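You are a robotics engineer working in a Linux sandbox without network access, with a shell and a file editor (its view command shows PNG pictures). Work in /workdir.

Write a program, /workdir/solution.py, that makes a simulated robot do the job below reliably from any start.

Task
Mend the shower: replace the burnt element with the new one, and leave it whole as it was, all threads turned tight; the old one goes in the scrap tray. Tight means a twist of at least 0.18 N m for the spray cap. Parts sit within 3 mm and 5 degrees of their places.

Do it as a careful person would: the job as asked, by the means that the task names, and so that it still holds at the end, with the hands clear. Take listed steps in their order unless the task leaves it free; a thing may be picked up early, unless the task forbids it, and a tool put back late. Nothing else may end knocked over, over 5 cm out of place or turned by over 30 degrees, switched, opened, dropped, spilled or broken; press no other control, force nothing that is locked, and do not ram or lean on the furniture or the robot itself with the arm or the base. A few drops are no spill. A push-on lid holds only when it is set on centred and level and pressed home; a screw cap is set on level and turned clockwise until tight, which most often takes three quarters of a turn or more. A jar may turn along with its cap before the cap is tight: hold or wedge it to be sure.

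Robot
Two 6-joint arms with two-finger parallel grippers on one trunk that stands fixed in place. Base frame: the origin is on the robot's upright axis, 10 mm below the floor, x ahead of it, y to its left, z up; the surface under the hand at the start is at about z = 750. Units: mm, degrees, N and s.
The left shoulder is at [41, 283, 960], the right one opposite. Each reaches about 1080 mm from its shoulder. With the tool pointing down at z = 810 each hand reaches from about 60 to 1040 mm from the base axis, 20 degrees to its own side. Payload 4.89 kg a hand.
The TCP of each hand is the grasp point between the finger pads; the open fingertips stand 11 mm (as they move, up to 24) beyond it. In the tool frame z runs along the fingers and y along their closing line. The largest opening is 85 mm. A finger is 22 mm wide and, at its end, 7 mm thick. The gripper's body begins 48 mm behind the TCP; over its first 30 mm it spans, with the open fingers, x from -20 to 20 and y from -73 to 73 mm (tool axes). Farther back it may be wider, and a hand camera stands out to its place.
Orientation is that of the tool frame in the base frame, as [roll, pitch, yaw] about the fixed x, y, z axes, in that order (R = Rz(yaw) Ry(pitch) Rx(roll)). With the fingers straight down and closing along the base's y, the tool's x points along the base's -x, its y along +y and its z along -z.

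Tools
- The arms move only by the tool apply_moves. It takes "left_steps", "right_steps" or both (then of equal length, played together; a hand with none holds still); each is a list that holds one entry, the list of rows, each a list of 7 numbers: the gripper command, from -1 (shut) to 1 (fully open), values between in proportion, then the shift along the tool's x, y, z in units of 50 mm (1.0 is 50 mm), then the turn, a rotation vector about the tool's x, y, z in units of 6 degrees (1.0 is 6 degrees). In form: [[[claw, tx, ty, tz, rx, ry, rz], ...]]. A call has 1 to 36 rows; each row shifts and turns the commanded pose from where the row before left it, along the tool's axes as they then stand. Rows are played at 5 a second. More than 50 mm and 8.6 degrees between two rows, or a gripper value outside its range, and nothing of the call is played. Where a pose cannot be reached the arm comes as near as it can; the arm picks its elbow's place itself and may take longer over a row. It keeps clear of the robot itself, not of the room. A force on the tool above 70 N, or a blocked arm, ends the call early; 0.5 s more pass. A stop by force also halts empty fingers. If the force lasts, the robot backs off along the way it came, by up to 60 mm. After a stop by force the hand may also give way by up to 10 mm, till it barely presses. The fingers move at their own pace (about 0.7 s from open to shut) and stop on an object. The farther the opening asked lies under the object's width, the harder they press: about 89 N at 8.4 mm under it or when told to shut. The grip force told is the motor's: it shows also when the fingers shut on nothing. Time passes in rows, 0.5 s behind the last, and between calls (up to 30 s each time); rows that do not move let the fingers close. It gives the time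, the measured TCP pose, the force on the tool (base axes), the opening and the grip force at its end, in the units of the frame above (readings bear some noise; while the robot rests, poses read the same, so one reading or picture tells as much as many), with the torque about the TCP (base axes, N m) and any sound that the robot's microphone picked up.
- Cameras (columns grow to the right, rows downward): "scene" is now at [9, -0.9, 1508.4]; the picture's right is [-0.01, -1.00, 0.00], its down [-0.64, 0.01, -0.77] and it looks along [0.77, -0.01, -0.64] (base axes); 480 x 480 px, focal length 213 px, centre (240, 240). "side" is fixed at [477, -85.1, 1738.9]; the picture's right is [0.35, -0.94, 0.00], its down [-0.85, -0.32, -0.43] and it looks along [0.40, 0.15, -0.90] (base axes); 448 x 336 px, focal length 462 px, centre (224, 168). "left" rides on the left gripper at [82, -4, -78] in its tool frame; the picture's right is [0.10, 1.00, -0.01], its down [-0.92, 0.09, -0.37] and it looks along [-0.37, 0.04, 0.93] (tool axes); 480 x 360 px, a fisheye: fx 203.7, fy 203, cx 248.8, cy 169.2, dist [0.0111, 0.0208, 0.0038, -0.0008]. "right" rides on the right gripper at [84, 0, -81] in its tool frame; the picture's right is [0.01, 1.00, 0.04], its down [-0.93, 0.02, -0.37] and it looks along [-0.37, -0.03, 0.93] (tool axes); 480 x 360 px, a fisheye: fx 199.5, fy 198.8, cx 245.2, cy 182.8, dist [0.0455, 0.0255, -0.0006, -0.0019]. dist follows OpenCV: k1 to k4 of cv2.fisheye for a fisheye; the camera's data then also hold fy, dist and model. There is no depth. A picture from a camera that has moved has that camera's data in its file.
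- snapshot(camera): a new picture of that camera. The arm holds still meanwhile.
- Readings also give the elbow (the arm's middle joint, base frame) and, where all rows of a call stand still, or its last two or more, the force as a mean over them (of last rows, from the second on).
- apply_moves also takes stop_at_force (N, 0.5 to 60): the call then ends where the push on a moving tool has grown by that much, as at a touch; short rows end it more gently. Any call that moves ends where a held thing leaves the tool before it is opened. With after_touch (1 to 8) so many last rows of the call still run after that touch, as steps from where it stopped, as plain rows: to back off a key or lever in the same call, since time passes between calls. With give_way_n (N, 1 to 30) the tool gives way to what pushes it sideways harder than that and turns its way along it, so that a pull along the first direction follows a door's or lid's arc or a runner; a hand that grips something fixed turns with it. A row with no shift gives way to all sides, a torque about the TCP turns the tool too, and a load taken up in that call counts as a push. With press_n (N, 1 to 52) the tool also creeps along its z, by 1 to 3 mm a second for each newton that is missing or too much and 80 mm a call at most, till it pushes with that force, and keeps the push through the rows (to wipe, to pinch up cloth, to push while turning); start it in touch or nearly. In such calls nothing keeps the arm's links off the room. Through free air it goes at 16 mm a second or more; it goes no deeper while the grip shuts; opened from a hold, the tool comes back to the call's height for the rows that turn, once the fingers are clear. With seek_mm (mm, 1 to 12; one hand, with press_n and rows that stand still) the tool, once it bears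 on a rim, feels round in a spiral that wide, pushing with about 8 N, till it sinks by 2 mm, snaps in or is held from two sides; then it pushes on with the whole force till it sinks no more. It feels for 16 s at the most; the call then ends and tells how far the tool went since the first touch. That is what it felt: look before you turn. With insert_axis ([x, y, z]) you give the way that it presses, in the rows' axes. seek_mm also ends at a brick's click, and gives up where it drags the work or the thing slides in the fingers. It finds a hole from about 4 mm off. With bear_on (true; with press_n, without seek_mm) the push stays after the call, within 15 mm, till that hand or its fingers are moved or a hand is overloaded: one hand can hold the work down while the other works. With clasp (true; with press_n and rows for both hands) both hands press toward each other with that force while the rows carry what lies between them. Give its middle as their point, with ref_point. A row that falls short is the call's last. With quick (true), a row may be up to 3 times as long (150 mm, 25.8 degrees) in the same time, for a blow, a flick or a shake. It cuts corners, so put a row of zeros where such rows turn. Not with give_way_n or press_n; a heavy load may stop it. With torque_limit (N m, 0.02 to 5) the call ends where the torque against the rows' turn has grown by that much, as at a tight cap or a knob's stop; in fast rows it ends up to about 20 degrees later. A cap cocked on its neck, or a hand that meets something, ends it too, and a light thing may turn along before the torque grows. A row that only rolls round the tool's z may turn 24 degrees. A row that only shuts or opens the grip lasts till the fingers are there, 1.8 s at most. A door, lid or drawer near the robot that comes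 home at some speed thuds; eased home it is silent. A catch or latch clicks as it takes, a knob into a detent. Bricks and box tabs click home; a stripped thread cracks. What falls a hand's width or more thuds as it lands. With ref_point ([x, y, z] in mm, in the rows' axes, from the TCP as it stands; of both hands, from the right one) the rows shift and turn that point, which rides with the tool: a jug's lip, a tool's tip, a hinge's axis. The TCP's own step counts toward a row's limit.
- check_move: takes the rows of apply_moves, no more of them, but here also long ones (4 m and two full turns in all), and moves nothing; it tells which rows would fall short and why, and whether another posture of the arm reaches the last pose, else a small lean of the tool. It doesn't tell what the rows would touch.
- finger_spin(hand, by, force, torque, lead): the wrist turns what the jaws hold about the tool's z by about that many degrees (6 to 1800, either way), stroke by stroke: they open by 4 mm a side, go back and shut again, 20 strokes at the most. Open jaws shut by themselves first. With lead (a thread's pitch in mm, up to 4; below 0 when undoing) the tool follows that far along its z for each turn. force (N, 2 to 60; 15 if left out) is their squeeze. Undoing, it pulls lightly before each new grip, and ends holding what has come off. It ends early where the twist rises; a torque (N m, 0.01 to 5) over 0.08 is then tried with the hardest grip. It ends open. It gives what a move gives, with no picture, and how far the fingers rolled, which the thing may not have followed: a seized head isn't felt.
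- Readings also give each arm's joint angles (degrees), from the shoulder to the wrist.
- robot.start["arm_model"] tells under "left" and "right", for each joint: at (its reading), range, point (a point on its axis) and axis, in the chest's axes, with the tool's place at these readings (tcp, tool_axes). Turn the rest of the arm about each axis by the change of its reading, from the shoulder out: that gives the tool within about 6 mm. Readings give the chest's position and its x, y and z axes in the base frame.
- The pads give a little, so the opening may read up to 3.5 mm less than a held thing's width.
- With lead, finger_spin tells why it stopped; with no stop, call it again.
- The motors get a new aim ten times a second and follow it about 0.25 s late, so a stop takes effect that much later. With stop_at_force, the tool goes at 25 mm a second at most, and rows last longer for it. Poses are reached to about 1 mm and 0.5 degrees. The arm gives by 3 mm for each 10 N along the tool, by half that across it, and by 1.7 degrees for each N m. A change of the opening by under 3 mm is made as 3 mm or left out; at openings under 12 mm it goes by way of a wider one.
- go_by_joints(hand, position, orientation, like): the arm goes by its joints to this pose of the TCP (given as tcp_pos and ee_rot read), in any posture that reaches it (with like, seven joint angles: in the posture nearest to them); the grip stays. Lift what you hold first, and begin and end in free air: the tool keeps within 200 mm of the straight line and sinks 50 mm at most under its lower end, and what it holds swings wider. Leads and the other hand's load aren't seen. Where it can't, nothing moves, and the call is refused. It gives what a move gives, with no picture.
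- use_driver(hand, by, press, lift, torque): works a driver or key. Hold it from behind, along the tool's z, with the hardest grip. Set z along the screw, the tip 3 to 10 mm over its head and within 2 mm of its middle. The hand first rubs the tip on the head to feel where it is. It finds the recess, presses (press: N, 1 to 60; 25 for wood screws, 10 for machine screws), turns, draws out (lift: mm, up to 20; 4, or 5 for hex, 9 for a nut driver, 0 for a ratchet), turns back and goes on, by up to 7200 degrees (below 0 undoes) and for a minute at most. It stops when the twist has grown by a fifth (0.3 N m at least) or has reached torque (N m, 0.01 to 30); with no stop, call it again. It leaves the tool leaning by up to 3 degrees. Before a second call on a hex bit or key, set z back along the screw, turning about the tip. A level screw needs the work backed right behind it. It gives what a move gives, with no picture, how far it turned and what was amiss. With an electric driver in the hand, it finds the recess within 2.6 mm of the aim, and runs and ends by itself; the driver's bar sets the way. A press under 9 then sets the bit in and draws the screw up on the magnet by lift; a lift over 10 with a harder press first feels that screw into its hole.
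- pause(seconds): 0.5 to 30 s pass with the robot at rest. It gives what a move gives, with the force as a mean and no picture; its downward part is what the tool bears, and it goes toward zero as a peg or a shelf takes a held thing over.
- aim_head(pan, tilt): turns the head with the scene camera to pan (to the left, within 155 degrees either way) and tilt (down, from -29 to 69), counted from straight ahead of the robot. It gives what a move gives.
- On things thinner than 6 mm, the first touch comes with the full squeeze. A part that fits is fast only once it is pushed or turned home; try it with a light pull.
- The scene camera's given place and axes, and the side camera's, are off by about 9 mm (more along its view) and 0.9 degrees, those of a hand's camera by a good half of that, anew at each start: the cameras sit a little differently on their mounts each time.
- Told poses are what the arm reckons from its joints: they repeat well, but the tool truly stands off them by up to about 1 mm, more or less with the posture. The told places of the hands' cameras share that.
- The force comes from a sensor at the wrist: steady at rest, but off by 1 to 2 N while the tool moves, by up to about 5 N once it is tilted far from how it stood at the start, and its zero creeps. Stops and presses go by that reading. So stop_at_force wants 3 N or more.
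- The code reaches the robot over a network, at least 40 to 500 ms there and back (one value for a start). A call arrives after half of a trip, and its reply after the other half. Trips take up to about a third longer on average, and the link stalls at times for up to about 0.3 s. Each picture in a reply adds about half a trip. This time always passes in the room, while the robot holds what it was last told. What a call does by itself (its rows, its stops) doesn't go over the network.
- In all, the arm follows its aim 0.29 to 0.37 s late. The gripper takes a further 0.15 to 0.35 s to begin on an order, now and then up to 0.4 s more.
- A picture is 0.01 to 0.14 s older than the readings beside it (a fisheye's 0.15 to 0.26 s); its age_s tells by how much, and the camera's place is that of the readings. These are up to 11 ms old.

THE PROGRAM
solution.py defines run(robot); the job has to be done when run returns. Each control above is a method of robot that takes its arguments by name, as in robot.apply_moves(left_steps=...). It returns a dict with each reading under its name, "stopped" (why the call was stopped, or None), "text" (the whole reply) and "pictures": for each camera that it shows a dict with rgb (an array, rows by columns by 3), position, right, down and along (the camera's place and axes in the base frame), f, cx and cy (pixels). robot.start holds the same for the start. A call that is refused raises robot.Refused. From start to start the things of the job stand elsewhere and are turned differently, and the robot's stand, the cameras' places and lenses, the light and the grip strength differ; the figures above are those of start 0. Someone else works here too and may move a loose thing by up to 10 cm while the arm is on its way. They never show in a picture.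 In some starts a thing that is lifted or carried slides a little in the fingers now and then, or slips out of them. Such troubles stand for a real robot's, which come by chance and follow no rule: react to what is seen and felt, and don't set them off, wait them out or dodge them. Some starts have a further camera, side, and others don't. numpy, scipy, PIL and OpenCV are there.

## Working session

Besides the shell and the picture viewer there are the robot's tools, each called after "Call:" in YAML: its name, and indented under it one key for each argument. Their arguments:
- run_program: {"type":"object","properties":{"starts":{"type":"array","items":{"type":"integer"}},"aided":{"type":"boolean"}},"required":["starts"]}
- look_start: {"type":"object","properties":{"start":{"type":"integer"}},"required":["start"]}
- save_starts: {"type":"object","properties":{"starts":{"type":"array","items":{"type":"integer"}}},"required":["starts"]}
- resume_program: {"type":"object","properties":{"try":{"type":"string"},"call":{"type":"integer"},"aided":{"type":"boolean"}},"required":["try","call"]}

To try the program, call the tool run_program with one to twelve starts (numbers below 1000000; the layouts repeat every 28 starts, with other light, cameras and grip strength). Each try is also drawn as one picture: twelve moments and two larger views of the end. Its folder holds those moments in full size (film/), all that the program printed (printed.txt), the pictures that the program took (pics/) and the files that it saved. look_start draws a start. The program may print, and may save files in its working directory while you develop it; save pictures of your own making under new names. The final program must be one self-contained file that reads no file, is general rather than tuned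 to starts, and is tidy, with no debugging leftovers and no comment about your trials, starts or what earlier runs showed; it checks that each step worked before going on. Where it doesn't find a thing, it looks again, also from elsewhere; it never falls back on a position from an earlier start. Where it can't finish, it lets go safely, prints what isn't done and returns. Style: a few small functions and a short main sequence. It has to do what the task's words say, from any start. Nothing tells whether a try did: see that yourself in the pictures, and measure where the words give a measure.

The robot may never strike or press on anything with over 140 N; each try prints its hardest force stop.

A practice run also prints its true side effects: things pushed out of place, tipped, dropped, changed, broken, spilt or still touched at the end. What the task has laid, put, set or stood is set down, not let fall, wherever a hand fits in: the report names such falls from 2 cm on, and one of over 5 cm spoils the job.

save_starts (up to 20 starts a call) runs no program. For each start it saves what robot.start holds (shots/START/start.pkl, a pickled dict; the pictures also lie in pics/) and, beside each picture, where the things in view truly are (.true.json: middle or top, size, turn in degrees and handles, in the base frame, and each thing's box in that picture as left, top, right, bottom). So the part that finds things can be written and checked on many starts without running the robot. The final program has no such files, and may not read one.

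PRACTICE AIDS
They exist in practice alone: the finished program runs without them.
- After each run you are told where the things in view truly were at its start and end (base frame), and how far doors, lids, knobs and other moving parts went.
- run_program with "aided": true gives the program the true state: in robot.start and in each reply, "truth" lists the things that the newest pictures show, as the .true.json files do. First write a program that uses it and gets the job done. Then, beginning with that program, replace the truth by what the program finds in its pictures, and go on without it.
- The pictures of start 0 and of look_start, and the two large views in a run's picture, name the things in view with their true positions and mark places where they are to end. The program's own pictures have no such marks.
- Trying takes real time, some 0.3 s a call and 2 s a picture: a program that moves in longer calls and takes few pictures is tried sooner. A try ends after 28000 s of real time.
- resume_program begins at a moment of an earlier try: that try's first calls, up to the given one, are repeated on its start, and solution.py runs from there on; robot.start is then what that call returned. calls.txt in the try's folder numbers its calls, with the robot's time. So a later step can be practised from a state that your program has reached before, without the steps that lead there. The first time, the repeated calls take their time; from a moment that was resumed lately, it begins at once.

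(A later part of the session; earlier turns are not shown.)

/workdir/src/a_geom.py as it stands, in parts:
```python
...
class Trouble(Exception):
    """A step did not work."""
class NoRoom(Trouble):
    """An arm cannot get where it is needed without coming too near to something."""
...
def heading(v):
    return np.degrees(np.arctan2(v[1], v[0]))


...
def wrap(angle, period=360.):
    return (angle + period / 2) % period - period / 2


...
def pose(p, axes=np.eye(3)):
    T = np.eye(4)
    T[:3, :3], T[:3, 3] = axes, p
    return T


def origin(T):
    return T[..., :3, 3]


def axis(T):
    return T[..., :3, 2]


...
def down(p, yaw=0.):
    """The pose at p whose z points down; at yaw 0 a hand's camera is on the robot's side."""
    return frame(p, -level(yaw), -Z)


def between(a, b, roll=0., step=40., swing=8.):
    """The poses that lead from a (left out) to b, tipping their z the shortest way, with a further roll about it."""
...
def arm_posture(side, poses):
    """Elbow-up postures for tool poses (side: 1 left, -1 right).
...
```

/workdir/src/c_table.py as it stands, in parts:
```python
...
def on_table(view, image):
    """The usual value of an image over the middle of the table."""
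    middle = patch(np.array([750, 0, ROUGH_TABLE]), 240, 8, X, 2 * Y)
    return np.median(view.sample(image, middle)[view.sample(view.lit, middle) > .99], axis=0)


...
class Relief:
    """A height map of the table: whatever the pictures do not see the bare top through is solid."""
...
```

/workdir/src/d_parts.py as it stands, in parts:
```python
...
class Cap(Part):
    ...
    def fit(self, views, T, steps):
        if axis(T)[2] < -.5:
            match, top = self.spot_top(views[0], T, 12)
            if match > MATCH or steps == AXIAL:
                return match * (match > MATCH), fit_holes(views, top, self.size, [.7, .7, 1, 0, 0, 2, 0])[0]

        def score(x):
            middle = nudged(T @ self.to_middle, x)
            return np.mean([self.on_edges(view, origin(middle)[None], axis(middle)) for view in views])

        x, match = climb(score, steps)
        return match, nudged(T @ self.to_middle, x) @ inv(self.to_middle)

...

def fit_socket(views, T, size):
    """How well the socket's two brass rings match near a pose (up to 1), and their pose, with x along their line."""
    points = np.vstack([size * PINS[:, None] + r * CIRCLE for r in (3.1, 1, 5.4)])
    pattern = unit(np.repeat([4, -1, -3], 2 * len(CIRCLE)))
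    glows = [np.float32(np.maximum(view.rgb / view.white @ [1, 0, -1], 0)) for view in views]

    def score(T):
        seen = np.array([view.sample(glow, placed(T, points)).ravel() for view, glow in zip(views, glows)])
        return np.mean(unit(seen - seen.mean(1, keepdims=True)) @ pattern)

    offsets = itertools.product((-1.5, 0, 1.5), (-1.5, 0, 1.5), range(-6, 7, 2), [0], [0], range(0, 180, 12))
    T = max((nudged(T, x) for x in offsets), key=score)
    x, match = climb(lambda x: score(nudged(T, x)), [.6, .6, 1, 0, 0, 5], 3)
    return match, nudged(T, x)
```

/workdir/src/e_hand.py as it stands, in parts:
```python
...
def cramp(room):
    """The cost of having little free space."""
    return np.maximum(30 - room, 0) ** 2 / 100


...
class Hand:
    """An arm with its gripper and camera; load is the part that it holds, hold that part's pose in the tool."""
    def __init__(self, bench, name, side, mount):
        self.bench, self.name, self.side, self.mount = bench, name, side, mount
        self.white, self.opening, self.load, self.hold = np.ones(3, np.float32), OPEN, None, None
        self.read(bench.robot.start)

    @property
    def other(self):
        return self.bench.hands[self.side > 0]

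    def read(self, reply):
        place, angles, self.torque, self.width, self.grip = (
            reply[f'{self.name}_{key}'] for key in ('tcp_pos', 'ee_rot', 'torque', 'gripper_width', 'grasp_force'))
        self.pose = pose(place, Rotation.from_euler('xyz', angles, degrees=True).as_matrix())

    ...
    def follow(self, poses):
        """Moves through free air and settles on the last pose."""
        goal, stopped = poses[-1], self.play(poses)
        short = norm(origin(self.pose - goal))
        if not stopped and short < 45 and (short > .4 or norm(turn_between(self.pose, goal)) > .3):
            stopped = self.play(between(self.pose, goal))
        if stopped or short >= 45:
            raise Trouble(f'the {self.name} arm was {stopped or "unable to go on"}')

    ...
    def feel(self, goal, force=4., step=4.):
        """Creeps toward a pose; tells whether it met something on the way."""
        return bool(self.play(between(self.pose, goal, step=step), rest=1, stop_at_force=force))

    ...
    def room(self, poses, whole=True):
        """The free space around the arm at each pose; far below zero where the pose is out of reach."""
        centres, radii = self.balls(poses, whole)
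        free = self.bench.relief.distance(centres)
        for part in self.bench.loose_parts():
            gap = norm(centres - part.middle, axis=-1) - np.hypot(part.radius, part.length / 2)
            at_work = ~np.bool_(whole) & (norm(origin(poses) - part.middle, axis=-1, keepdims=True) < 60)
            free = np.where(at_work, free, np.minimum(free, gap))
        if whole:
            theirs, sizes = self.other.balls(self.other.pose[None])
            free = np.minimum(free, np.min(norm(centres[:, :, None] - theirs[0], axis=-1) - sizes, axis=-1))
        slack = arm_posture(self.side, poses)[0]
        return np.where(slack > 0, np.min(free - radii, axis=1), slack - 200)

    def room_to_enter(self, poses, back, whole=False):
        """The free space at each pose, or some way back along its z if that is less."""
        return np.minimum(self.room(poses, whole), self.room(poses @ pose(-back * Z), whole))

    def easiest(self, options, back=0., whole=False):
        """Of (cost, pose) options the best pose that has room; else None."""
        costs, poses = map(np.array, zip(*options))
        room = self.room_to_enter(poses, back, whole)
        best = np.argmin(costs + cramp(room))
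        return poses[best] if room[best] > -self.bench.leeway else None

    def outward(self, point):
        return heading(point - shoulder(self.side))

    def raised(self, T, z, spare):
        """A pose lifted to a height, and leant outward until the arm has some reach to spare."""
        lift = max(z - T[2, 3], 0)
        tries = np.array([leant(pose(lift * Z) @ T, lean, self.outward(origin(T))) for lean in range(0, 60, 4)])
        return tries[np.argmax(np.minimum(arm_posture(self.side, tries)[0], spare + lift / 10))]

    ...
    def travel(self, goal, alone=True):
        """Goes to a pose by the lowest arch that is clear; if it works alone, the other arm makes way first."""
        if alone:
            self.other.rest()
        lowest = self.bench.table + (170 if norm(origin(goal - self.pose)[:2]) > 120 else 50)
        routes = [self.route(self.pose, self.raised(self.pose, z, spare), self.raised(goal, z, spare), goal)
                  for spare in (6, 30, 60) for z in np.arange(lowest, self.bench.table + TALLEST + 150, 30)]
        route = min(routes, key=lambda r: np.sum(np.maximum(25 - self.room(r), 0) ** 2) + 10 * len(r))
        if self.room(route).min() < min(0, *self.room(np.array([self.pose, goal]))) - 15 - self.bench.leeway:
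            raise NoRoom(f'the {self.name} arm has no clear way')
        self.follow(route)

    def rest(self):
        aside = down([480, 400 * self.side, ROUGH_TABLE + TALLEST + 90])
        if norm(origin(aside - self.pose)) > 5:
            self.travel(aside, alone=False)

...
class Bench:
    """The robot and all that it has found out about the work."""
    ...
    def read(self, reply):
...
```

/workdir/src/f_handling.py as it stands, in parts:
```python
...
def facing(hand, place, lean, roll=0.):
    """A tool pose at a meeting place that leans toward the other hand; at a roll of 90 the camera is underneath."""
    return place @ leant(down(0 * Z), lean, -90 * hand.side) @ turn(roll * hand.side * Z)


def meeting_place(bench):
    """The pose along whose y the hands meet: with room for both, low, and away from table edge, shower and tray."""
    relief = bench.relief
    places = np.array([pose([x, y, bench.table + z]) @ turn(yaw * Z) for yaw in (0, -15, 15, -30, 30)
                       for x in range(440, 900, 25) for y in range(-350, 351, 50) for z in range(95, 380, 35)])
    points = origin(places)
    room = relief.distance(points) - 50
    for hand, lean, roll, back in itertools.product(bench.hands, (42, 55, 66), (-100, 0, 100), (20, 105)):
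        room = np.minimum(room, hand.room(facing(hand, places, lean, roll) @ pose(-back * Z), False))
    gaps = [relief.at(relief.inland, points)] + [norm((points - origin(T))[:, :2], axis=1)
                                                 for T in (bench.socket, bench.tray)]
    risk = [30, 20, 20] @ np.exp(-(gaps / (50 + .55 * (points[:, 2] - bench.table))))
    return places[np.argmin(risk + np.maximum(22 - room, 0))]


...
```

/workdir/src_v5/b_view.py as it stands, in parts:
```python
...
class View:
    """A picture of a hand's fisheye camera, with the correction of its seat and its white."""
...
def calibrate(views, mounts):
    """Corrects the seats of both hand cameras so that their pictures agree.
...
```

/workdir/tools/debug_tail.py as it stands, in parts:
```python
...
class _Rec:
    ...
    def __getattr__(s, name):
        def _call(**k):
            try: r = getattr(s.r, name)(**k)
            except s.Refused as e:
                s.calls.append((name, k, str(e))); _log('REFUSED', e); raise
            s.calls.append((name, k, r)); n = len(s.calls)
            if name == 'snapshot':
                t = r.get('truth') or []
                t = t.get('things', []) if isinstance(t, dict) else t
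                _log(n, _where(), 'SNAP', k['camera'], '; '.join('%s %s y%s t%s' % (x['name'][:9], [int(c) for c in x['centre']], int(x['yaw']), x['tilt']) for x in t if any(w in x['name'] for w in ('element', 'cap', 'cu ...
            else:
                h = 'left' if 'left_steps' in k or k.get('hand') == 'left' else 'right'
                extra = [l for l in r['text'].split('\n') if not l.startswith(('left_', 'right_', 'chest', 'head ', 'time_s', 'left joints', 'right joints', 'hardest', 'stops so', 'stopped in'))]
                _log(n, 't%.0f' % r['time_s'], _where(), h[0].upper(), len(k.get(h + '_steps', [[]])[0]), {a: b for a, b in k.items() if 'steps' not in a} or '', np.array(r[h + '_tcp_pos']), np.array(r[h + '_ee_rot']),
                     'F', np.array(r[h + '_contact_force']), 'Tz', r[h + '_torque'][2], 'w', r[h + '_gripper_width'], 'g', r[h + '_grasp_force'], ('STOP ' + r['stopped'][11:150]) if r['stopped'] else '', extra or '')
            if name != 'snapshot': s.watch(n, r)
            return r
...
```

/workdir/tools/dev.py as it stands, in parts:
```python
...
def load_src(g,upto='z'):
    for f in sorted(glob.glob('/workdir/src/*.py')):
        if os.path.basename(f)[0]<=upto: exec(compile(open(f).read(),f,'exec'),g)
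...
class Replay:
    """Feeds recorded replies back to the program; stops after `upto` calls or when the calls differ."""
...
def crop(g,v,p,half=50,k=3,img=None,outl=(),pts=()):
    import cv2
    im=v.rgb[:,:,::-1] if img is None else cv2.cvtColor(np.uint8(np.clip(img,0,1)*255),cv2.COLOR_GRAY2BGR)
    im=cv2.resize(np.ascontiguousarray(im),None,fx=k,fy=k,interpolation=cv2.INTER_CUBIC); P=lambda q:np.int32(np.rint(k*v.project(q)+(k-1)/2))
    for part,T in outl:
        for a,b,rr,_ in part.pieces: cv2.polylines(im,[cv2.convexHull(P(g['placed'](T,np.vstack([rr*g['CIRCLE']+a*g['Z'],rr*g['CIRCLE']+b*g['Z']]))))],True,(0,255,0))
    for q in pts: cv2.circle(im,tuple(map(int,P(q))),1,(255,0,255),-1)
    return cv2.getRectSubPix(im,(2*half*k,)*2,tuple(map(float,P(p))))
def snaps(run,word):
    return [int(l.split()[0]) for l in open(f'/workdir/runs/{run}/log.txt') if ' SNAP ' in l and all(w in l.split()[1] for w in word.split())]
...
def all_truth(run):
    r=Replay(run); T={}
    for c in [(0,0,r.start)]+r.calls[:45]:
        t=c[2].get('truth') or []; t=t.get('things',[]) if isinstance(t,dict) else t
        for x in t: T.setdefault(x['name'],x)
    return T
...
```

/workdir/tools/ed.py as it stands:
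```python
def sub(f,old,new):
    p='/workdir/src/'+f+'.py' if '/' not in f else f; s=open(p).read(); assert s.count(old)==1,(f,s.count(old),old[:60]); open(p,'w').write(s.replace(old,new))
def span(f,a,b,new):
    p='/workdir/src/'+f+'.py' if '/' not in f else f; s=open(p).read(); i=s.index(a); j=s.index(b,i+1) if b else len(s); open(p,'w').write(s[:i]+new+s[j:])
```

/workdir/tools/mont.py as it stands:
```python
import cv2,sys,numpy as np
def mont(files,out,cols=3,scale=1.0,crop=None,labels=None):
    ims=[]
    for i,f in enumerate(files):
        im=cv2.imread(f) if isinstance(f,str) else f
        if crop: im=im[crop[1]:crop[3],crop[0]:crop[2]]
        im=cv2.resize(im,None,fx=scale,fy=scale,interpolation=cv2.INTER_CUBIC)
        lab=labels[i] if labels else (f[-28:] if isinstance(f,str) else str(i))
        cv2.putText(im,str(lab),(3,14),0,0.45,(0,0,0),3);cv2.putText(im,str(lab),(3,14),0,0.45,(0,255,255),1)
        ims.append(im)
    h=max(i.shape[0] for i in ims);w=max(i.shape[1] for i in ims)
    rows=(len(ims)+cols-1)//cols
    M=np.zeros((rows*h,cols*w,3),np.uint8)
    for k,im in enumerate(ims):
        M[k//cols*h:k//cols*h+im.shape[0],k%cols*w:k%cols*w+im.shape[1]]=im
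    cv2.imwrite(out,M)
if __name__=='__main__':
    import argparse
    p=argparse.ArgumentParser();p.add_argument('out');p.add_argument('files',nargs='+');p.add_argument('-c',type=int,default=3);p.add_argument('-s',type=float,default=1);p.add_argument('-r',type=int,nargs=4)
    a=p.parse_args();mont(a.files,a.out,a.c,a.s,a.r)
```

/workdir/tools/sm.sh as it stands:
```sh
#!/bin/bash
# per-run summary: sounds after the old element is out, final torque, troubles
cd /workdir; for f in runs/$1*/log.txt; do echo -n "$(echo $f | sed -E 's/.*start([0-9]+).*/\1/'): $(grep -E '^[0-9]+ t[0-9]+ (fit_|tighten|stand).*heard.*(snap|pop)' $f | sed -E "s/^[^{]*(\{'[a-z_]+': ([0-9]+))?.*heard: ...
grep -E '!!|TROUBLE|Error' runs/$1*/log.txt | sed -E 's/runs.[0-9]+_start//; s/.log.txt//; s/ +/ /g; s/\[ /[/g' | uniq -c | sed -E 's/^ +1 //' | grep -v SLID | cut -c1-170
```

```bash
cd /workdir && cat > exp/t_noway2.py <<'E'
import sys; sys.path.insert(0,'tools')
from dev import *
load_src(globals())
def setup(run,k):
    K,d,table,size=pickle.load(open(f'runs/{run}/travels.pkl','rb')); b=Bench(R0); b.relief=Relief.__new__(Relief); b.relief.__dict__=d; b.table=table
    n,name,P,goal,O,load,hold,op,b.leeway,parts=K[k]; b.parts=[c(size) for c in (Cap,Cup,BurntElement,Element)]
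    for p,(_,T) in zip(b.parts,parts): p.pose=T
    h=b.hands[name=='right']; h.pose,h.other.pose,h.hold,h.opening=P,O,hold,op; h.load=next((p for p in b.parts if p.name==load),None)
    return n,h,goal
R0=Replay('036_start104')
if __name__=='__main__':
  for run,N in (('036_start104',120),('036_start108',145)):
    K=pickle.load(open(f'runs/{run}/travels.pkl','rb'))[0]; ks=[k for k,x in enumerate(K) if x[0]>=N-1][:2 if N==120 else 1]
    for k in ks:
        n,h,goal=setup(run,k); b=h.bench; print(run,n,origin(h.pose),axis(h.pose),origin(goal),axis(goal),*arm_posture(h.side,np.array([h.pose,goal]))[::2],h.room(np.array([h.pose,goal])))
        for z in np.arange(b.table+170,b.table+440,90):
            route=h.route(h.pose,h.raised(h.pose,z,6),h.raised(goal,z,6),goal); s,_,ro=arm_posture(h.side,route); j=h.room(route).argmin()
            print(int(z),len(route),int(h.room(route).min()),j,int(s.min()),route[j][:3,3],route[j][:3,2],int(ro[j]))
  for c in R0.calls[120:124]: print(c[2]['right_tcp_pos'],c[2]['right_ee_rot'],c[2]['right_joint angles'],[l[:200] for l in c[2]['text'].split('\n') if not l.startswith(('left','right_','chest','head','time'))])
  print(Replay('036_start108').calls[-1][2]['left_joint angles'])
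E
python3 exp/t_noway2.py
```

```text
036_start104 120 [882.9 -92.7 934.9] [ 0. -0. -1.] [689.11 358.86 843.9 ] [ 0.77  0.28 -0.57] [12.2  10.33] [-92.19 167.56] [34.5  29.26]
917 35 -42 24 10 [732.87 256.9  921.43] [ 0.64  0.23 -0.74] 112
1007 39 -20 32 10 [ 689.11  358.86 1007.5 ] [ 0.77  0.28 -0.57] 167
1097 45 -20 37 10 [ 689.11  358.86 1041.14] [ 0.77  0.28 -0.57] 167
036_start104 120 [882.9 -92.7 934.9] [ 0. -0. -1.] [689.11 358.86 843.9 ] [ 0.77  0.28 -0.57] [12.2  10.33] [-92.19 167.56] [34.5  29.26]
917 35 -42 24 10 [732.87 256.9  921.43] [ 0.64  0.23 -0.74] 112
1007 39 -20 32 10 [ 689.11  358.86 1007.5 ] [ 0.77  0.28 -0.57] 167
1097 45 -20 37 10 [ 689.11  358.86 1041.14] [ 0.77  0.28 -0.57] 167
036_start108 145 [758.4 160.3 825.8] [-0.   -0.01 -1.  ] [875.38  51.   923.  ] [ 0.  0. -1.] [0.42 5.27] [ 170.86 -165.74] [31.64 98.81]
919 51 -201 2 -1 [758.4  160.3  860.75] [ 0.34 -0.13 -0.93] 171
1009 53 -201 2 -1 [758.4 160.3 894.5] [ 0.34 -0.13 -0.93] 171
1099 58 -201 3 -1 [758.4  160.3  935.08] [ 0.36 -0.14 -0.92] 171
[768.5, 178.4, 1039.3] [147.3, 19.6, 138.1] [34.0, 47.6, 0.0, 53.5, 137.9, 98.1, 67.4] ["right joints allow a turn about the tool's z of: [100.0, -240.0]"]
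[692.3, 355.4, 1041.0] [143.7, -44.0, 66.6] [48.5, 62.1, 0.0, 36.1, 149.2, 112.9, 166.0] ['right hand out of reach, approached as far as the arm can: row 12 (row 12: the arm would meet the other arm; short by 4.0 mm and 2.0 degrees)', "right joints allow a turn about the tool's z of: [10.0, -340.0]"]
[692.5, 355.1, 1040.0] [143.7, -43.9, 66.7] [48.5, 62.1, 0.0, 36.2, 149.3, 112.8, 165.9] ['right hand out of reach, approached as far as the arm can: row 2 (row 2: the arm would meet the other arm; short by 27.0 mm and 0.0 degrees)', "right joints allow a turn about the tool's z of: [10.0, -340.0]"]
[692.5, 355.1, 1040.0] [143.7, -43.9, 66.7] [48.5, 62.1, 0.0, 36.2, 149.3, 112.8, 165.9] ['right hand out of reach, approached as far as the arm can: row 2 (row 2: the arm would meet the other arm; short by 28.0 mm and 0.0 degrees)', "right joints allow a turn about the tool's z of: [10.0, -340.0]"]
[9.9, 43.9, 0.0, 76.6, 120.6, 89.7, -170.8]
```

```bash
cd /workdir && python3 - <<'E'
import sys; sys.path.insert(0,'tools')
from ed import *
sub('e_hand','''        self.read(bench.robot.start)
''','''        self.dead_ends = []
        self.read(bench.robot.start)
''')
sub('e_hand','''at each pose; far below zero where the pose is out of reach."""''','''at each pose; it dwindles fast where the pose is out of reach."""''')
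sub('e_hand','''        return np.where(slack > 0, np.min(free - radii, axis=1), slack - 200)
''','''        return np.minimum(np.min(free - radii, axis=1), 25 + 5 * slack)
''')
span('e_hand','    def room_to_enter(','    def outward(','''    def room_to_enter(self, poses, back, whole=False):
        """The least free space at each pose and some way back along its z; far below zero if either is out of reach."""
        return np.min([self.room(each, whole) - 200 * (arm_posture(self.side, each)[0] < 0)
                       for each in (poses, poses @ pose(-back * Z))], axis=0)

    def easiest(self, options, back=0., whole=False):
        """Of (cost, pose) options the best pose that has room and is unlike those that were not reached; else None."""
        costs, poses = map(np.array, zip(*options))
        room = self.room_to_enter(poses, back, whole)
        for end in self.dead_ends:
            costs = costs + 10 * np.exp(-norm((poses - end) * [40, 40, 80, 1], axis=(1, 2)) / 150)
        best = np.argmin(np.where(room > -self.bench.leeway, costs + cramp(room), np.inf))
        return poses[best] if room[best] > -self.bench.leeway else None

''')
sub('e_hand','''        if self.room(route).min() < min(''','''        self.dead_ends.append(goal)
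        if self.room(route).min() < min(''')
sub('e_hand','''        self.follow(route)

''','''        self.follow(route)
        self.dead_ends.pop()

''')
sub('e_hand','down([480, 400 * self.side,','down([460, 470 * self.side,')
sub('f_handling','''    for hand, lean, roll, back in itertools.product(bench.hands, (42, 55, 66), (-100, 0, 100), (20, 105)):
        room = np.minimum(room, hand.room(facing(hand, places, lean, roll) @ pose(-back * Z), False))
''','''    for hand, lean, roll in itertools.product(bench.hands, (42, 55, 66), (-100, 0, 100)):
        room = np.minimum(room, hand.room_to_enter(facing(hand, places, lean, roll) @ pose(-20 * Z), 85))
''')
E
grep -n 'room(' src/*.py | cut -c1-140
cat > exp/t_noway3.py <<'E'
import sys; sys.path.insert(0,'exp')
from t_noway2 import *
def follow(s,p): o.append('%d/%d'%(s.room(p).min(),arm_posture(s.side,p)[0].min())); s.pose=p[-1]
Hand.follow=follow
for run in ('036_start104','036_start108'):
    K=pickle.load(open(f'runs/{run}/travels.pkl','rb'))[0]; o=[]
    for k in range(len(K)-8):
        n,h,goal=setup(run,k); h.bench.leeway=5; h.other.pose=down([460,470*h.other.side,1125])
        try: h.travel(goal,False)
        except NoRoom: o.append('NO%d'%n)
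    print(*o)
E
python3 exp/t_noway3.py
```

```text
src/e_hand.py:138:    def room(self, poses, whole=True):
src/e_hand.py:154:        return np.min([self.room(each, whole) - 200 * (arm_posture(self.side, each)[0] < 0)
src/e_hand.py:190:        route = min(routes, key=lambda r: np.sum(np.maximum(25 - self.room(r), 0) ** 2) + 10 * len(r))
src/e_hand.py:192:        if self.room(route).min() < min(0, *self.room(np.array([self.pose, goal]))) - 15 - self.bench.leeway:Traceback (most recent call last):
  File "/workdir/exp/t_noway3.py", line 9, in <module>
    try: h.travel(goal,False)
         ~~~~~~~~^^^^^^^^^^^^
  File "/workdir/src/e_hand.py", line 190, in travel
    route = min(routes, key=lambda r: np.sum(np.maximum(25 - self.room(r), 0) ** 2) + 10 * len(r))
  File "/workdir/src/e_hand.py", line 190, in <lambda>
    route = min(routes, key=lambda r: np.sum(np.maximum(25 - self.room(r), 0) ** 2) + 10 * len(r))
                                                             ~~~~~~~~~^^^
  File "/workdir/src/e_hand.py", line 143, in room
    gap = norm(centres - part.middle, axis=-1) - np.hypot(part.radius, part.length / 2)
                         ^^^^^^^^^^^
  File "/workdir/src/d_parts.py", line 40, in middle
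    return origin(self.pose @ self.to_middle)
                  ~~~~~~~~~~^~~~~~~~~~~~~~~~
ValueError: matmul: Input operand 0 does not have enough dimensions (has 0, gufunc core with signature (n?,k),(k,m?)->(n?,m?) requires 1)
```

```bash
cd /workdir && python3 - <<'E'
import sys; sys.path.insert(0,'tools')
from ed import *
sub('e_hand','''        self.dead_ends.append(goal)
        if self.room(route)''','''        if self.room(route)''')
sub('e_hand','''        self.dead_ends.pop()
''','')
sub('e_hand','''            raise NoRoom(f'the {self.name} arm has no''','''            self.dead_ends.append(goal)
            raise NoRoom(f'the {self.name} arm has no''')
sub('e_hand','''            raise Trouble(f'the {self.name} arm was''','''            self.dead_ends.append(goal)
            raise Trouble(f'the {self.name} arm was''')
sub('exp/t_noway2.py','''    h=b.hands[name''','''    b.parts=b.parts[:len(parts)]
    h=b.hands[name''')
E
python3 exp/t_noway3.py; tools/sm.sh 036 | grep -v -E '104|108' | cut -c1-200
```

```text
213/99 77/21 33/11 25/11 29/14 16/13 19/11 27/145 16/15 23/25 26/172 16/15 29/10 29/10
328/99 46/19 39/8 25/8 16/41 16/51 17/8 27/130 16/51 24/52 26/126 16/31 21/45 31/58 79/95 13/2 17/-1 17/-1
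103:TROUBLE fit_cap/sink_in the spray cap did not go down into its seat
107:TROUBLE remove_cup/put_aside/park/set_down/bring/travel/read the heating cup slipped out of the fingers
109:TROUBLE fit_element/fetch/hand_over/bring/travel/read the new element slipped out of the fingers
109:TROUBLE fit_element/fetch/take_up there is no room to take the new element
109: !! MOVED heating cup base [629. -80. 759.] 0 -> [633. -11. 759.] 0 at 289 fit_cup/fetch/take_up/pick/travel
109:TROUBLE fit_cup/fetch/take_up/pick the heating cup is no longer where it was
110:TROUBLE remove_cup/put_aside/park/set_down/bring/travel/read the heating cup slipped out of the fingers
112:TROUBLE fit_cup/sink_in the heating cup did not go down into its seat
113: !! MOVED new element base [918. -388. 749.] 92 -> [914. -327. 749.] 92 at 124 fit_element/fetch/take_up/pick/travel
113:TROUBLE fit_element/fetch/take_up/pick the new element is no longer where it was
```

```bash
cd /workdir && for s in 103 112; do grep -E 'fit_(cap|cup)/sink_in(/lower/feel| |/bring/travel [LR] [0-9][0-9])' runs/036_start$s/log.txt | grep $([ $s = 103 ] && echo fit_cap || echo fit_cup) | sed -E 's/the force on the tool changed by as much as was asked[^[]*/force /; s/\((left|right) hand\)://; s/stop_at_force/saf/; s/ +/ /g; s/\[ /[/g; s/fit_c.p.sink_in//; s/ t[0-9]+ / /' | cut -c1-330; grep -h fit_socket runs/036_start$s/log.txt; done; grep -E 'grasp/jaws|release/jaws' runs/036_start106/log.txt | grep -E 'fit_el|scrap' | sed -E 's/ +/ /g; s/ F .*//; s/fit_element.fetch.//' | cut -c1-150
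```

```text
293 /bring/travel R 30 [841.3 -120.9 915.1] [-179.7 -0.2 -0.1] F [0.7 0.3 0.5] Tz -0.02 w 50.8 g 34.8 
295 /lower/feel R 13 {'saf': 4.0} [842.3 -122. 867.7] [-179.9 -0.5 0. ] F [0.4 -0.3 0.6] Tz 0.0 w 50.8 g 35.3 
296 /lower/feel R 27 {'saf': 4.0} [842.2 -122.1 866. ] [-179.9 -0.5 0. ] F [0.3 0. 1. ] Tz 0.01 w 50.8 g 35.6 STOP row 6 force 
297  R 10 {'press_n': 8, 'seek_mm': 4} [841.8 -121.9 860.7] [-179.9 0.2 -0.5] F [0.9 0.1 1.4] Tz -0.04 w 51.1 g 35.2 STOP row 10 it sank and bears again, or is held from two sides; the commanded pose is now the measured one ['the right tool went since the first touch: [-0.5, 0.0, -5.2]']
298  R 10 {'press_n': 8, 'seek_mm': 4} [841.9 -121.9 860.7] [-179.9 0. -0.5] F [-0.6 -1.2 1. ] Tz -0.04 w 51.1 g 35.3 STOP row 10 it sank and bears again, or is held from two sides; the commanded pose is now the measured one ['the right tool went since the first touch: [0.1, 0.0, 0.0]']
TROUBLE  the spray cap did not go down into its seat
325 /bring/travel R 30 [843.5 -122.2 917.5] [-179.9 0.2 0. ] F [1. -0.1 0.1] Tz -0.02 w 50.8 g 34.8 
327 /lower/feel R 13 {'saf': 4.0} [841.8 -122.2 868.8] [-180. -0.3 0. ] F [0.6 0.2 0.4] Tz -0.03 w 50.8 g 34.9 
328 /lower/feel R 25 {'saf': 4.0} [842.3 -122. 854.7] [-180. -0.2 0. ] F [0.7 0.6 0.4] Tz 0.0 w 50.8 g 35.0 STOP row 14 force 
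329  R 10 {'press_n': 8, 'seek_mm': 4} [842.3 -122.1 854.7] [-179.9 -0.3 -0.4] F [1.6 0.5 1. ] Tz -0.01 w 50.8 g 35.0 STOP row 10 it sank and bears again, or is held from two sides; the commanded pose is now the measured one ['the right tool went since the first touch: [0.0, 0.0, 0.0]']
   > fit_socket 0.603 [ 841.8 -121.8  802.2] ax[  0.   0. -90.] hd 82 guess [ 841.9 -122.1  803.2] ax[ -0.  -0. -90.]
233 /bring/travel L 21 [857.2 71.4 936.3] [-179.8 0.1 180. ] F [0.4 -0.3 -0.6] Tz 0.03 w 39.3 g 32.6 
235 /lower/feel L 14 {'saf': 4.0} [855.6 72. 884.1] [179.7 0.1 180. ] F [0.6 -0.9 -0.3] Tz 0.03 w 39.3 g 32.8 
236 /lower/feel L 26 {'saf': 4.0} [855.4 71.9 882.9] [179.8 0.2 180. ] F [-0.2 -0.5 0.7] Tz 0.02 w 39.3 g 32.8 STOP row 5 force 
237  L 10 {'press_n': 8, 'seek_mm': 4} [859.2 69.2 883. ] [179.8 -0.2 -180. ] F [0.4 -1.5 1.4] Tz 0.01 w 39.3 g 33.2 STOP row 10 it sank and bears again, or is held from two sides; the commanded pose is now the measured one ['the left tool went since the first touch: [3.5, -2.4, 0.1]', 'heard: pop']
238  L 10 {'press_n': 8, 'seek_mm': 4} [858.7 70.3 882.8] [-179.9 0.1 -179.9] F [-0.1 -0.9 0.2] Tz 0.02 w 39.3 g 33.3 STOP row 6 it sank and bears again, or is held from two sides; the commanded pose is now the measured one ['the left tool went since the first touch: [-0.4, 0.1, -0.1]', 'heard: snap']
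TROUBLE  the heating cup did not go down into its seat
264 /bring/travel L 21 [855.9 71.6 937.6] [179.7 -0.2 179.7] F [-0.3 -0.1 -0.1] Tz 0.04 w 39.3 g 31.7 
266 /lower/feel L 14 {'saf': 4.0} [855.1 71.4 885.7] [179.9 -0.2 179.8] F [-0.2 0. -0.3] Tz 0.04 w 39.3 g 31.7 
267 /lower/feel L 27 {'saf': 4.0} [855.5 71.5 883. ] [179.9 -0.2 179.9] F [0.2 -0.6 0.4] Tz 0.04 w 39.3 g 31.3 STOP row 6 force 
268  L 10 {'press_n': 8, 'seek_mm': 4} [852.3 72.8 870.3] [-179.7 -0.2 179.8] F [0. -0.6 1.5] Tz 0.02 w 39.3 g 31.2 STOP row 10 it sank and bears again, or is held from two sides; the commanded pose is now the measured one ['the left tool went since the first touch: [-3.1, 1.2, -12.4]']
   > fit_socket 0.974 [855.5  71.9 823.7] ax[  0.   0. -90.] hd 94 guess [855.6  72.  823.2] ax[ -0.  -0. -90.]
132 t352 scrap_burnt/take_up/take_out/reach_in/take/grasp/jaws R 3 [831.8 -25.5 880.5] [-179.6 -0.1 -60.3]
140 t377 scrap_burnt/pass_over_table/set_down/let_go/release/jaws R 3 [596.9 190.3 789. ] [-144.7 -45.3 -45. ]
158 t414 scrap_burnt/take_up/pick/take/grasp/jaws L 3 [613.2 213. 770.7] [179.7 0.2 176.6]
167 t435 scrap_burnt/set_down/let_go/release/jaws L 3 [853.3 219.8 774.4] [ 179.7 -0.1 -179.9]
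197 t500 take_up/pick/take/grasp/jaws R 3 [ 732.9 -197.1 772.7] [-171.9 -1.3 -112.5]
207 t520 pass_over_table/set_down/let_go/release/jaws R 3 [ 600.1 -109.4 774.4] [-179.8 2.3 -179.6]
226 t559 take_up/pick/take/grasp/jaws L 3 [ 602.4 -107.2 770.7] [ 180. 0.1 -179.4]
240 t591 hand_over/take/grasp/jaws R 3 [ 648. -278.7 903.3] [ 135.1 0. -165.5]
241 t593 hand_over/release/jaws L 3 [ 638.5 -241.1 884.2] [179.8 -43.9 -74.3]
278 t684 fit_element/leave_seated/let_go/release/jaws R 3 [833.5 -28.3 883.5] [-178.3 1.5 -12. ]
```

```bash
cd /workdir && grep -h fit_socket runs/03[3-6]*/log.txt | awk '{print $3}' | sort -n | head -8 | tr '\n' ' '; cat > exp/t_off.py <<'E'
import sys; sys.path.insert(0,'tools')
from dev import *
load_src(globals())
def tr(c):
    t=c[2].get('truth') or []; t=t.get('things',[]) if isinstance(t,dict) else t; return {x['name']:x for x in t}
for f in sorted(glob.glob(f'runs/{sys.argv[1]}*/log.txt')):
    run=f.split('/')[1]; r=Replay(run); L=open(f).read().split('\n'); o=[]
    c0=np.array(all_truth(run)['spray cap']['centre'])
    for step,name in (('fit_element','new element'),('fit_cup','heating cup'),('fit_cap','spray cap')):
        N=[int(l.split()[0]) for l in L if f'{step}/sink_in/lower/feel' in l and l[0].isdigit()][::2]
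        for n in N:
            c=r.calls[n-1]; h='left' if 'left_steps' in c[1] else 'right'; t=tr(c).get(name)
            w=[l.split('touch: ')[1].split(']')[0][1:] for l in L if l.startswith((f'{n+2} ',f'{n+3} ')) and 'first touch' in l]
            if t: o.append('%s %s t%d tcp%s seek(%s)'%(name[-3:],np.int32(t['centre']-c0)[:2],t['tilt'],np.round(c[2][h+'_tcp_pos']-c0,1)[:2],w[0].replace(',','') if w else ''))
    print(run[9:],' | '.join(o).replace('  ',' ').replace('[ ','['))
E
echo; python3 exp/t_off.py 036
```

```text
0.603 0.739 0.774 0.817 0.855 0.857 0.864 0.865 
103 ent [1 0] t1 tcp[1.5 1.1] seek(-1.0 -1.5 0.1) | cup [1 0] t0 tcp[1. 1.2] seek(-1.0 -0.9 -11.1) | cap [1 0] t1 tcp[1.3 0. ] seek(-0.5 0.0 -5.2) | cap [0 0] t0 tcp[0.8 -0.2] seek(0.0 0.0 0.0)
104 
105 ent [0 1] t1 tcp[1.2 -0.2] seek(-0.3 -3.0 -0.1) | cup [1 0] t0 tcp[0.2 0.2] seek(1.2 -0.7 0.0) | cap [0 0] t0 tcp[0.4 -0.4] seek(-0.3 -0.1 -1.5)
106 ent [0 0] t1 tcp[1.3 -0.2] seek(0.4 -3.5 -0.1) | cup [-1 0] t0 tcp[-0.6 -0.4] seek(1.9 1.2 -0.9) | cap [-1 -1] t1 tcp[-0.2 -0.4] seek(-0.1 0.0 -0.1)
107 ent [0 0] t1 tcp[1.9 -0.8] seek(-0.5 -1.6 -0.8) | cup [1 0] t0 tcp[-1.2 -0.4] seek(-0.3 -1.7 0.0) | cap [1 0] t0 tcp[0.5 0.2] seek(-0.2 0.0 -0.3)
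108 
109 ent [1 -1] t2 tcp[3. -1.8] seek(-1.3 -0.2 -9.5) | cup [0 0] t0 tcp[0.6 -0.5] seek(-1.1 -1.4 0.3) | cap [0 0] t0 tcp[0.8 -0.8] seek(-0.2 -0.1 -0.4)
110 ent [1 0] t1 tcp[0.4 -0.6] seek(-3.8 1.3 -0.8) | cup [-1 0] t0 tcp[-1.1 -0.4] seek(1.1 0.5 0.0) | cap [1 -1] t0 tcp[0.2 -0.7] seek(-0.1 -0.3 -1.4)
112 ent [-1 0] t1 tcp[0.7 -0.6] seek(-2.2 1.6 0.0) | cup [2 0] t0 tcp[-0.4 0. ] seek(3.5 -2.4 0.1) | cup [1 -1] t0 tcp[-0.9 -0.6] seek(-3.1 1.2 -12.4) | cap [-1 0] t0 tcp[-0.8 0. ] seek(-1.0 1.2 -0.6)
113 ent [-1 0] t0 tcp[1.4 -2.4] seek(-0.6 -0.9 -5.3) | cup [1 -1] t0 tcp[-0.3 -0.9] seek(-2.7 -1.3 0.3) | cap [0 0] t0 tcp[-0.3 -0.6] seek(0.0 0.0 0.0)
114 ent [1 0] t1 tcp[-0.4 -1.3] seek(0.1 -2.2 0.5) | cup [1 0] t0 tcp[1.1 -0.3] seek(-3.0 -0.4 0.0) | cap [0 0] t0 tcp[0.6 -0.3] seek(0.0 0.0 0.0)
115 ent [0 1] t2 tcp[-1.8 0.8] seek(0.3 -0.6 -9.3) | cup [0 1] t0 tcp[0.1 1.1] seek(-0.2 -2.0 0.2) | cap [-1 -1] t0 tcp[-0.1 -0.6] seek(-0.1 0.1 0.0)
```

```bash
cd /workdir && grep fit_socket runs/03[3-6]*/log.txt | awk '$4<0.8{print $1,$4}' | sed 's/.log.txt://; s/runs.//' > /tmp/low.txt; cat /tmp/low.txt; cat > exp/t_sock.py <<'E'
import sys; sys.path.insert(0,'tools')
from dev import *
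load_src(globals())
rows=[]
for l in open('/tmp/low.txt'):
    run=l.split()[0]; r=Replay(run); s=[x for x in open(f'runs/{run}/log.txt') if 'fit_socket' in x][0]; p=np.array(s.split('[')[1].split(']')[0].split(),float)
    rows.append(np.hstack([crop(globals(),View(list(r.calls[n-1][2]['pictures'].values())[0],np.zeros(6),np.ones(3)),p,35,4) for n in snaps(run,'measure_socket')[:3]]))
cv2.imwrite('v/a.png',np.vstack(rows))
E
python3 exp/t_sock.py
```

```text
033_start75 0.774
034_start89 0.739
036_start103 0.603
```

View /workdir/v/a.png

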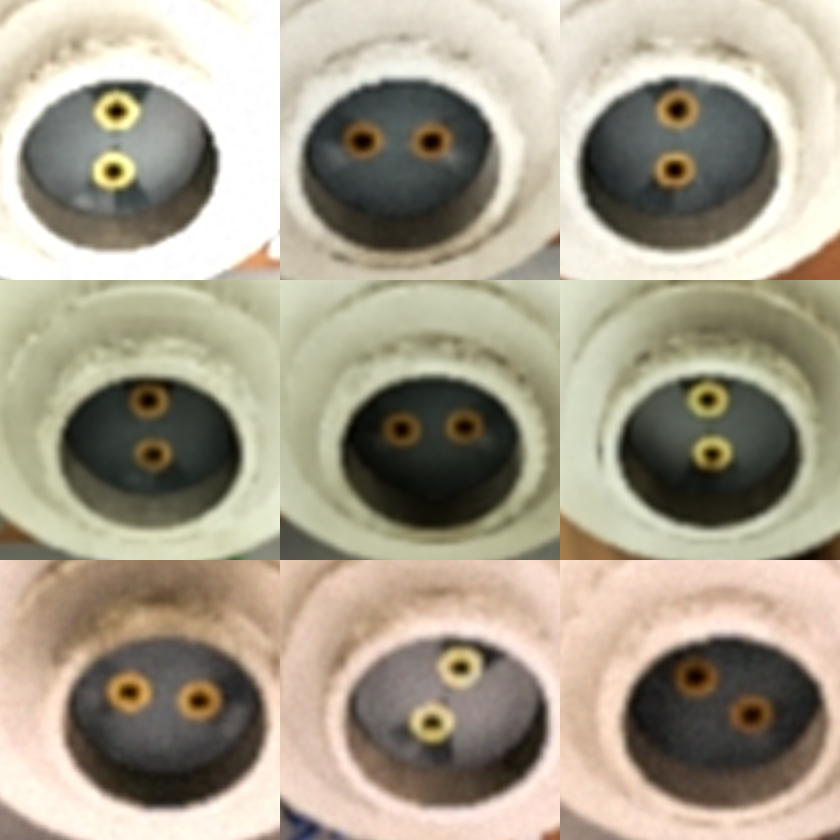

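```bash
cd /workdir && cat > exp/t_sock2.py <<'E'
import sys; sys.path.insert(0,'tools')
from dev import *
from multiprocessing import Pool
load_src(globals()); cv2.setNumThreads(1)
src=open('src/d_parts.py').read(); src=src[src.index('def fit_socket'):]
def variant(k):
    g=dict(globals()); exec(src.replace('[1, 0, -1]',k),g); return g['fit_socket']
F=[variant(k) for k in ('[1,0,-1]','[1,0,-.75]','[1,0,-.5]')]
def job(run):
    L=open(f'runs/{run}/log.txt').read().split('\n'); s=[x for x in L if 'fit_socket' in x]
    if not s: return
    r=Replay(run); b=Bench(r); pic=lambda n:list(r.calls[n-1][2]['pictures'].items())[0]
    mk=lambda c,p:View(p,b.mounts[int(c=='right')],b.hands[int(c=='right')].white)
    V=[mk(*pic(n)) for n in snaps(run,'survey')[-12:]]
    for k,h in enumerate(b.hands): h.white[:]=np.median([on_table(v,v.rgb) for v in V[k::2]],axis=0)
    calibrate(V+[mk(*pic(n)) for n in snaps(run,'measure_shower/look_around')],b.mounts)
    p=np.array(s[0].split('guess [')[1].split(']')[0].split(),float); size=float([x for x in L if 'fit_holes' in x][0].split()[-1])
    W=[mk(*pic(n)) for n in snaps(run,'measure_socket')[:3]]; o=[f(W,down(p),size) for f in F]
    return run[9:],[(round(m,2),round(norm(origin(T-o[0][1])[:2]),1),round(T[2,3]-p[2],1),round(wrap(heading(T[:3,0])-heading(o[0][1][:3,0]),180))) for m,T in o]
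runs=[l.split()[0] for l in open('/tmp/low.txt')]+[f.split('/')[1] for f in glob.glob('runs/035*/log.txt')]
for x in Pool(2).map(job,runs,1):
    if x: print(x[0],*[' '.join(map(str,y)) for y in x[1]],sep=' | ')
E
python3 exp/t_sock2.py
```

```text
75 | 0.76 0.0 -0.9 0 | 0.91 0.1 -0.9 0 | 0.93 0.2 -0.9 0
89 | 0.75 0.0 -0.6 0 | 0.87 0.1 -0.5 0 | 0.92 0.1 -0.4 0
103 | 0.6 0.0 -1.0 0 | 0.86 0.1 -1.0 0 | 0.94 0.1 -0.9 0
94 | 0.98 0.0 -0.9 0 | 0.98 0.0 -0.9 0 | 0.92 0.1 -0.8 0
98 | 0.9 0.0 0.4 0 | 0.94 0.0 0.5 0 | 0.91 0.1 0.6 0
92 | 0.95 0.0 -0.4 0 | 0.96 0.0 -0.3 0 | 0.95 0.1 -0.3 0
97 | 0.95 0.0 -1.5 0 | 0.92 0.1 -1.5 0 | 0.87 0.1 -1.6 0
85 | 0.87 0.0 -0.9 0 | 0.96 0.0 -0.8 0 | 0.94 0.0 -0.8 0
101 | 0.96 0.0 0.1 0 | 0.94 0.1 0.2 0 | 0.86 0.1 0.3 0
96 | 0.98 0.0 -1.1 0 | 0.96 0.0 -1.0 0 | 0.91 0.1 -0.9 0
100 | 0.96 0.0 -0.3 0 | 0.94 0.0 -0.3 0 | 0.91 0.1 -0.2 0
102 | 0.9 0.0 -1.1 0 | 0.96 0.1 -1.1 0 | 0.92 0.1 -1.0 0
86 | 0.95 0.0 -0.8 0 | 0.93 0.1 -0.5 0 | 0.86 0.1 -0.4 0
95 | 0.91 0.0 0.4 0 | 0.96 0.0 0.4 0 | 0.96 0.0 0.4 0
99 | 0.92 0.0 -0.3 0 | 0.97 0.1 -0.3 0 | 0.92 0.1 -0.3 0
```

```bash
cd /workdir && sed -i 's/@ \[1, 0, -1\]/@ [1, 0, -.7]/' src/d_parts.py && tools/build.sh && python3 exp/t_meet2.py | sed 's/arm has no clear //g' | head -2
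```

```text
1676 solution.py
14 790 -150 270 -15 r 1 s 11  | [[ 565.   615.   665.   715.   782.5]
 [-350.  -300.  -250.  -145.   235. ]
```

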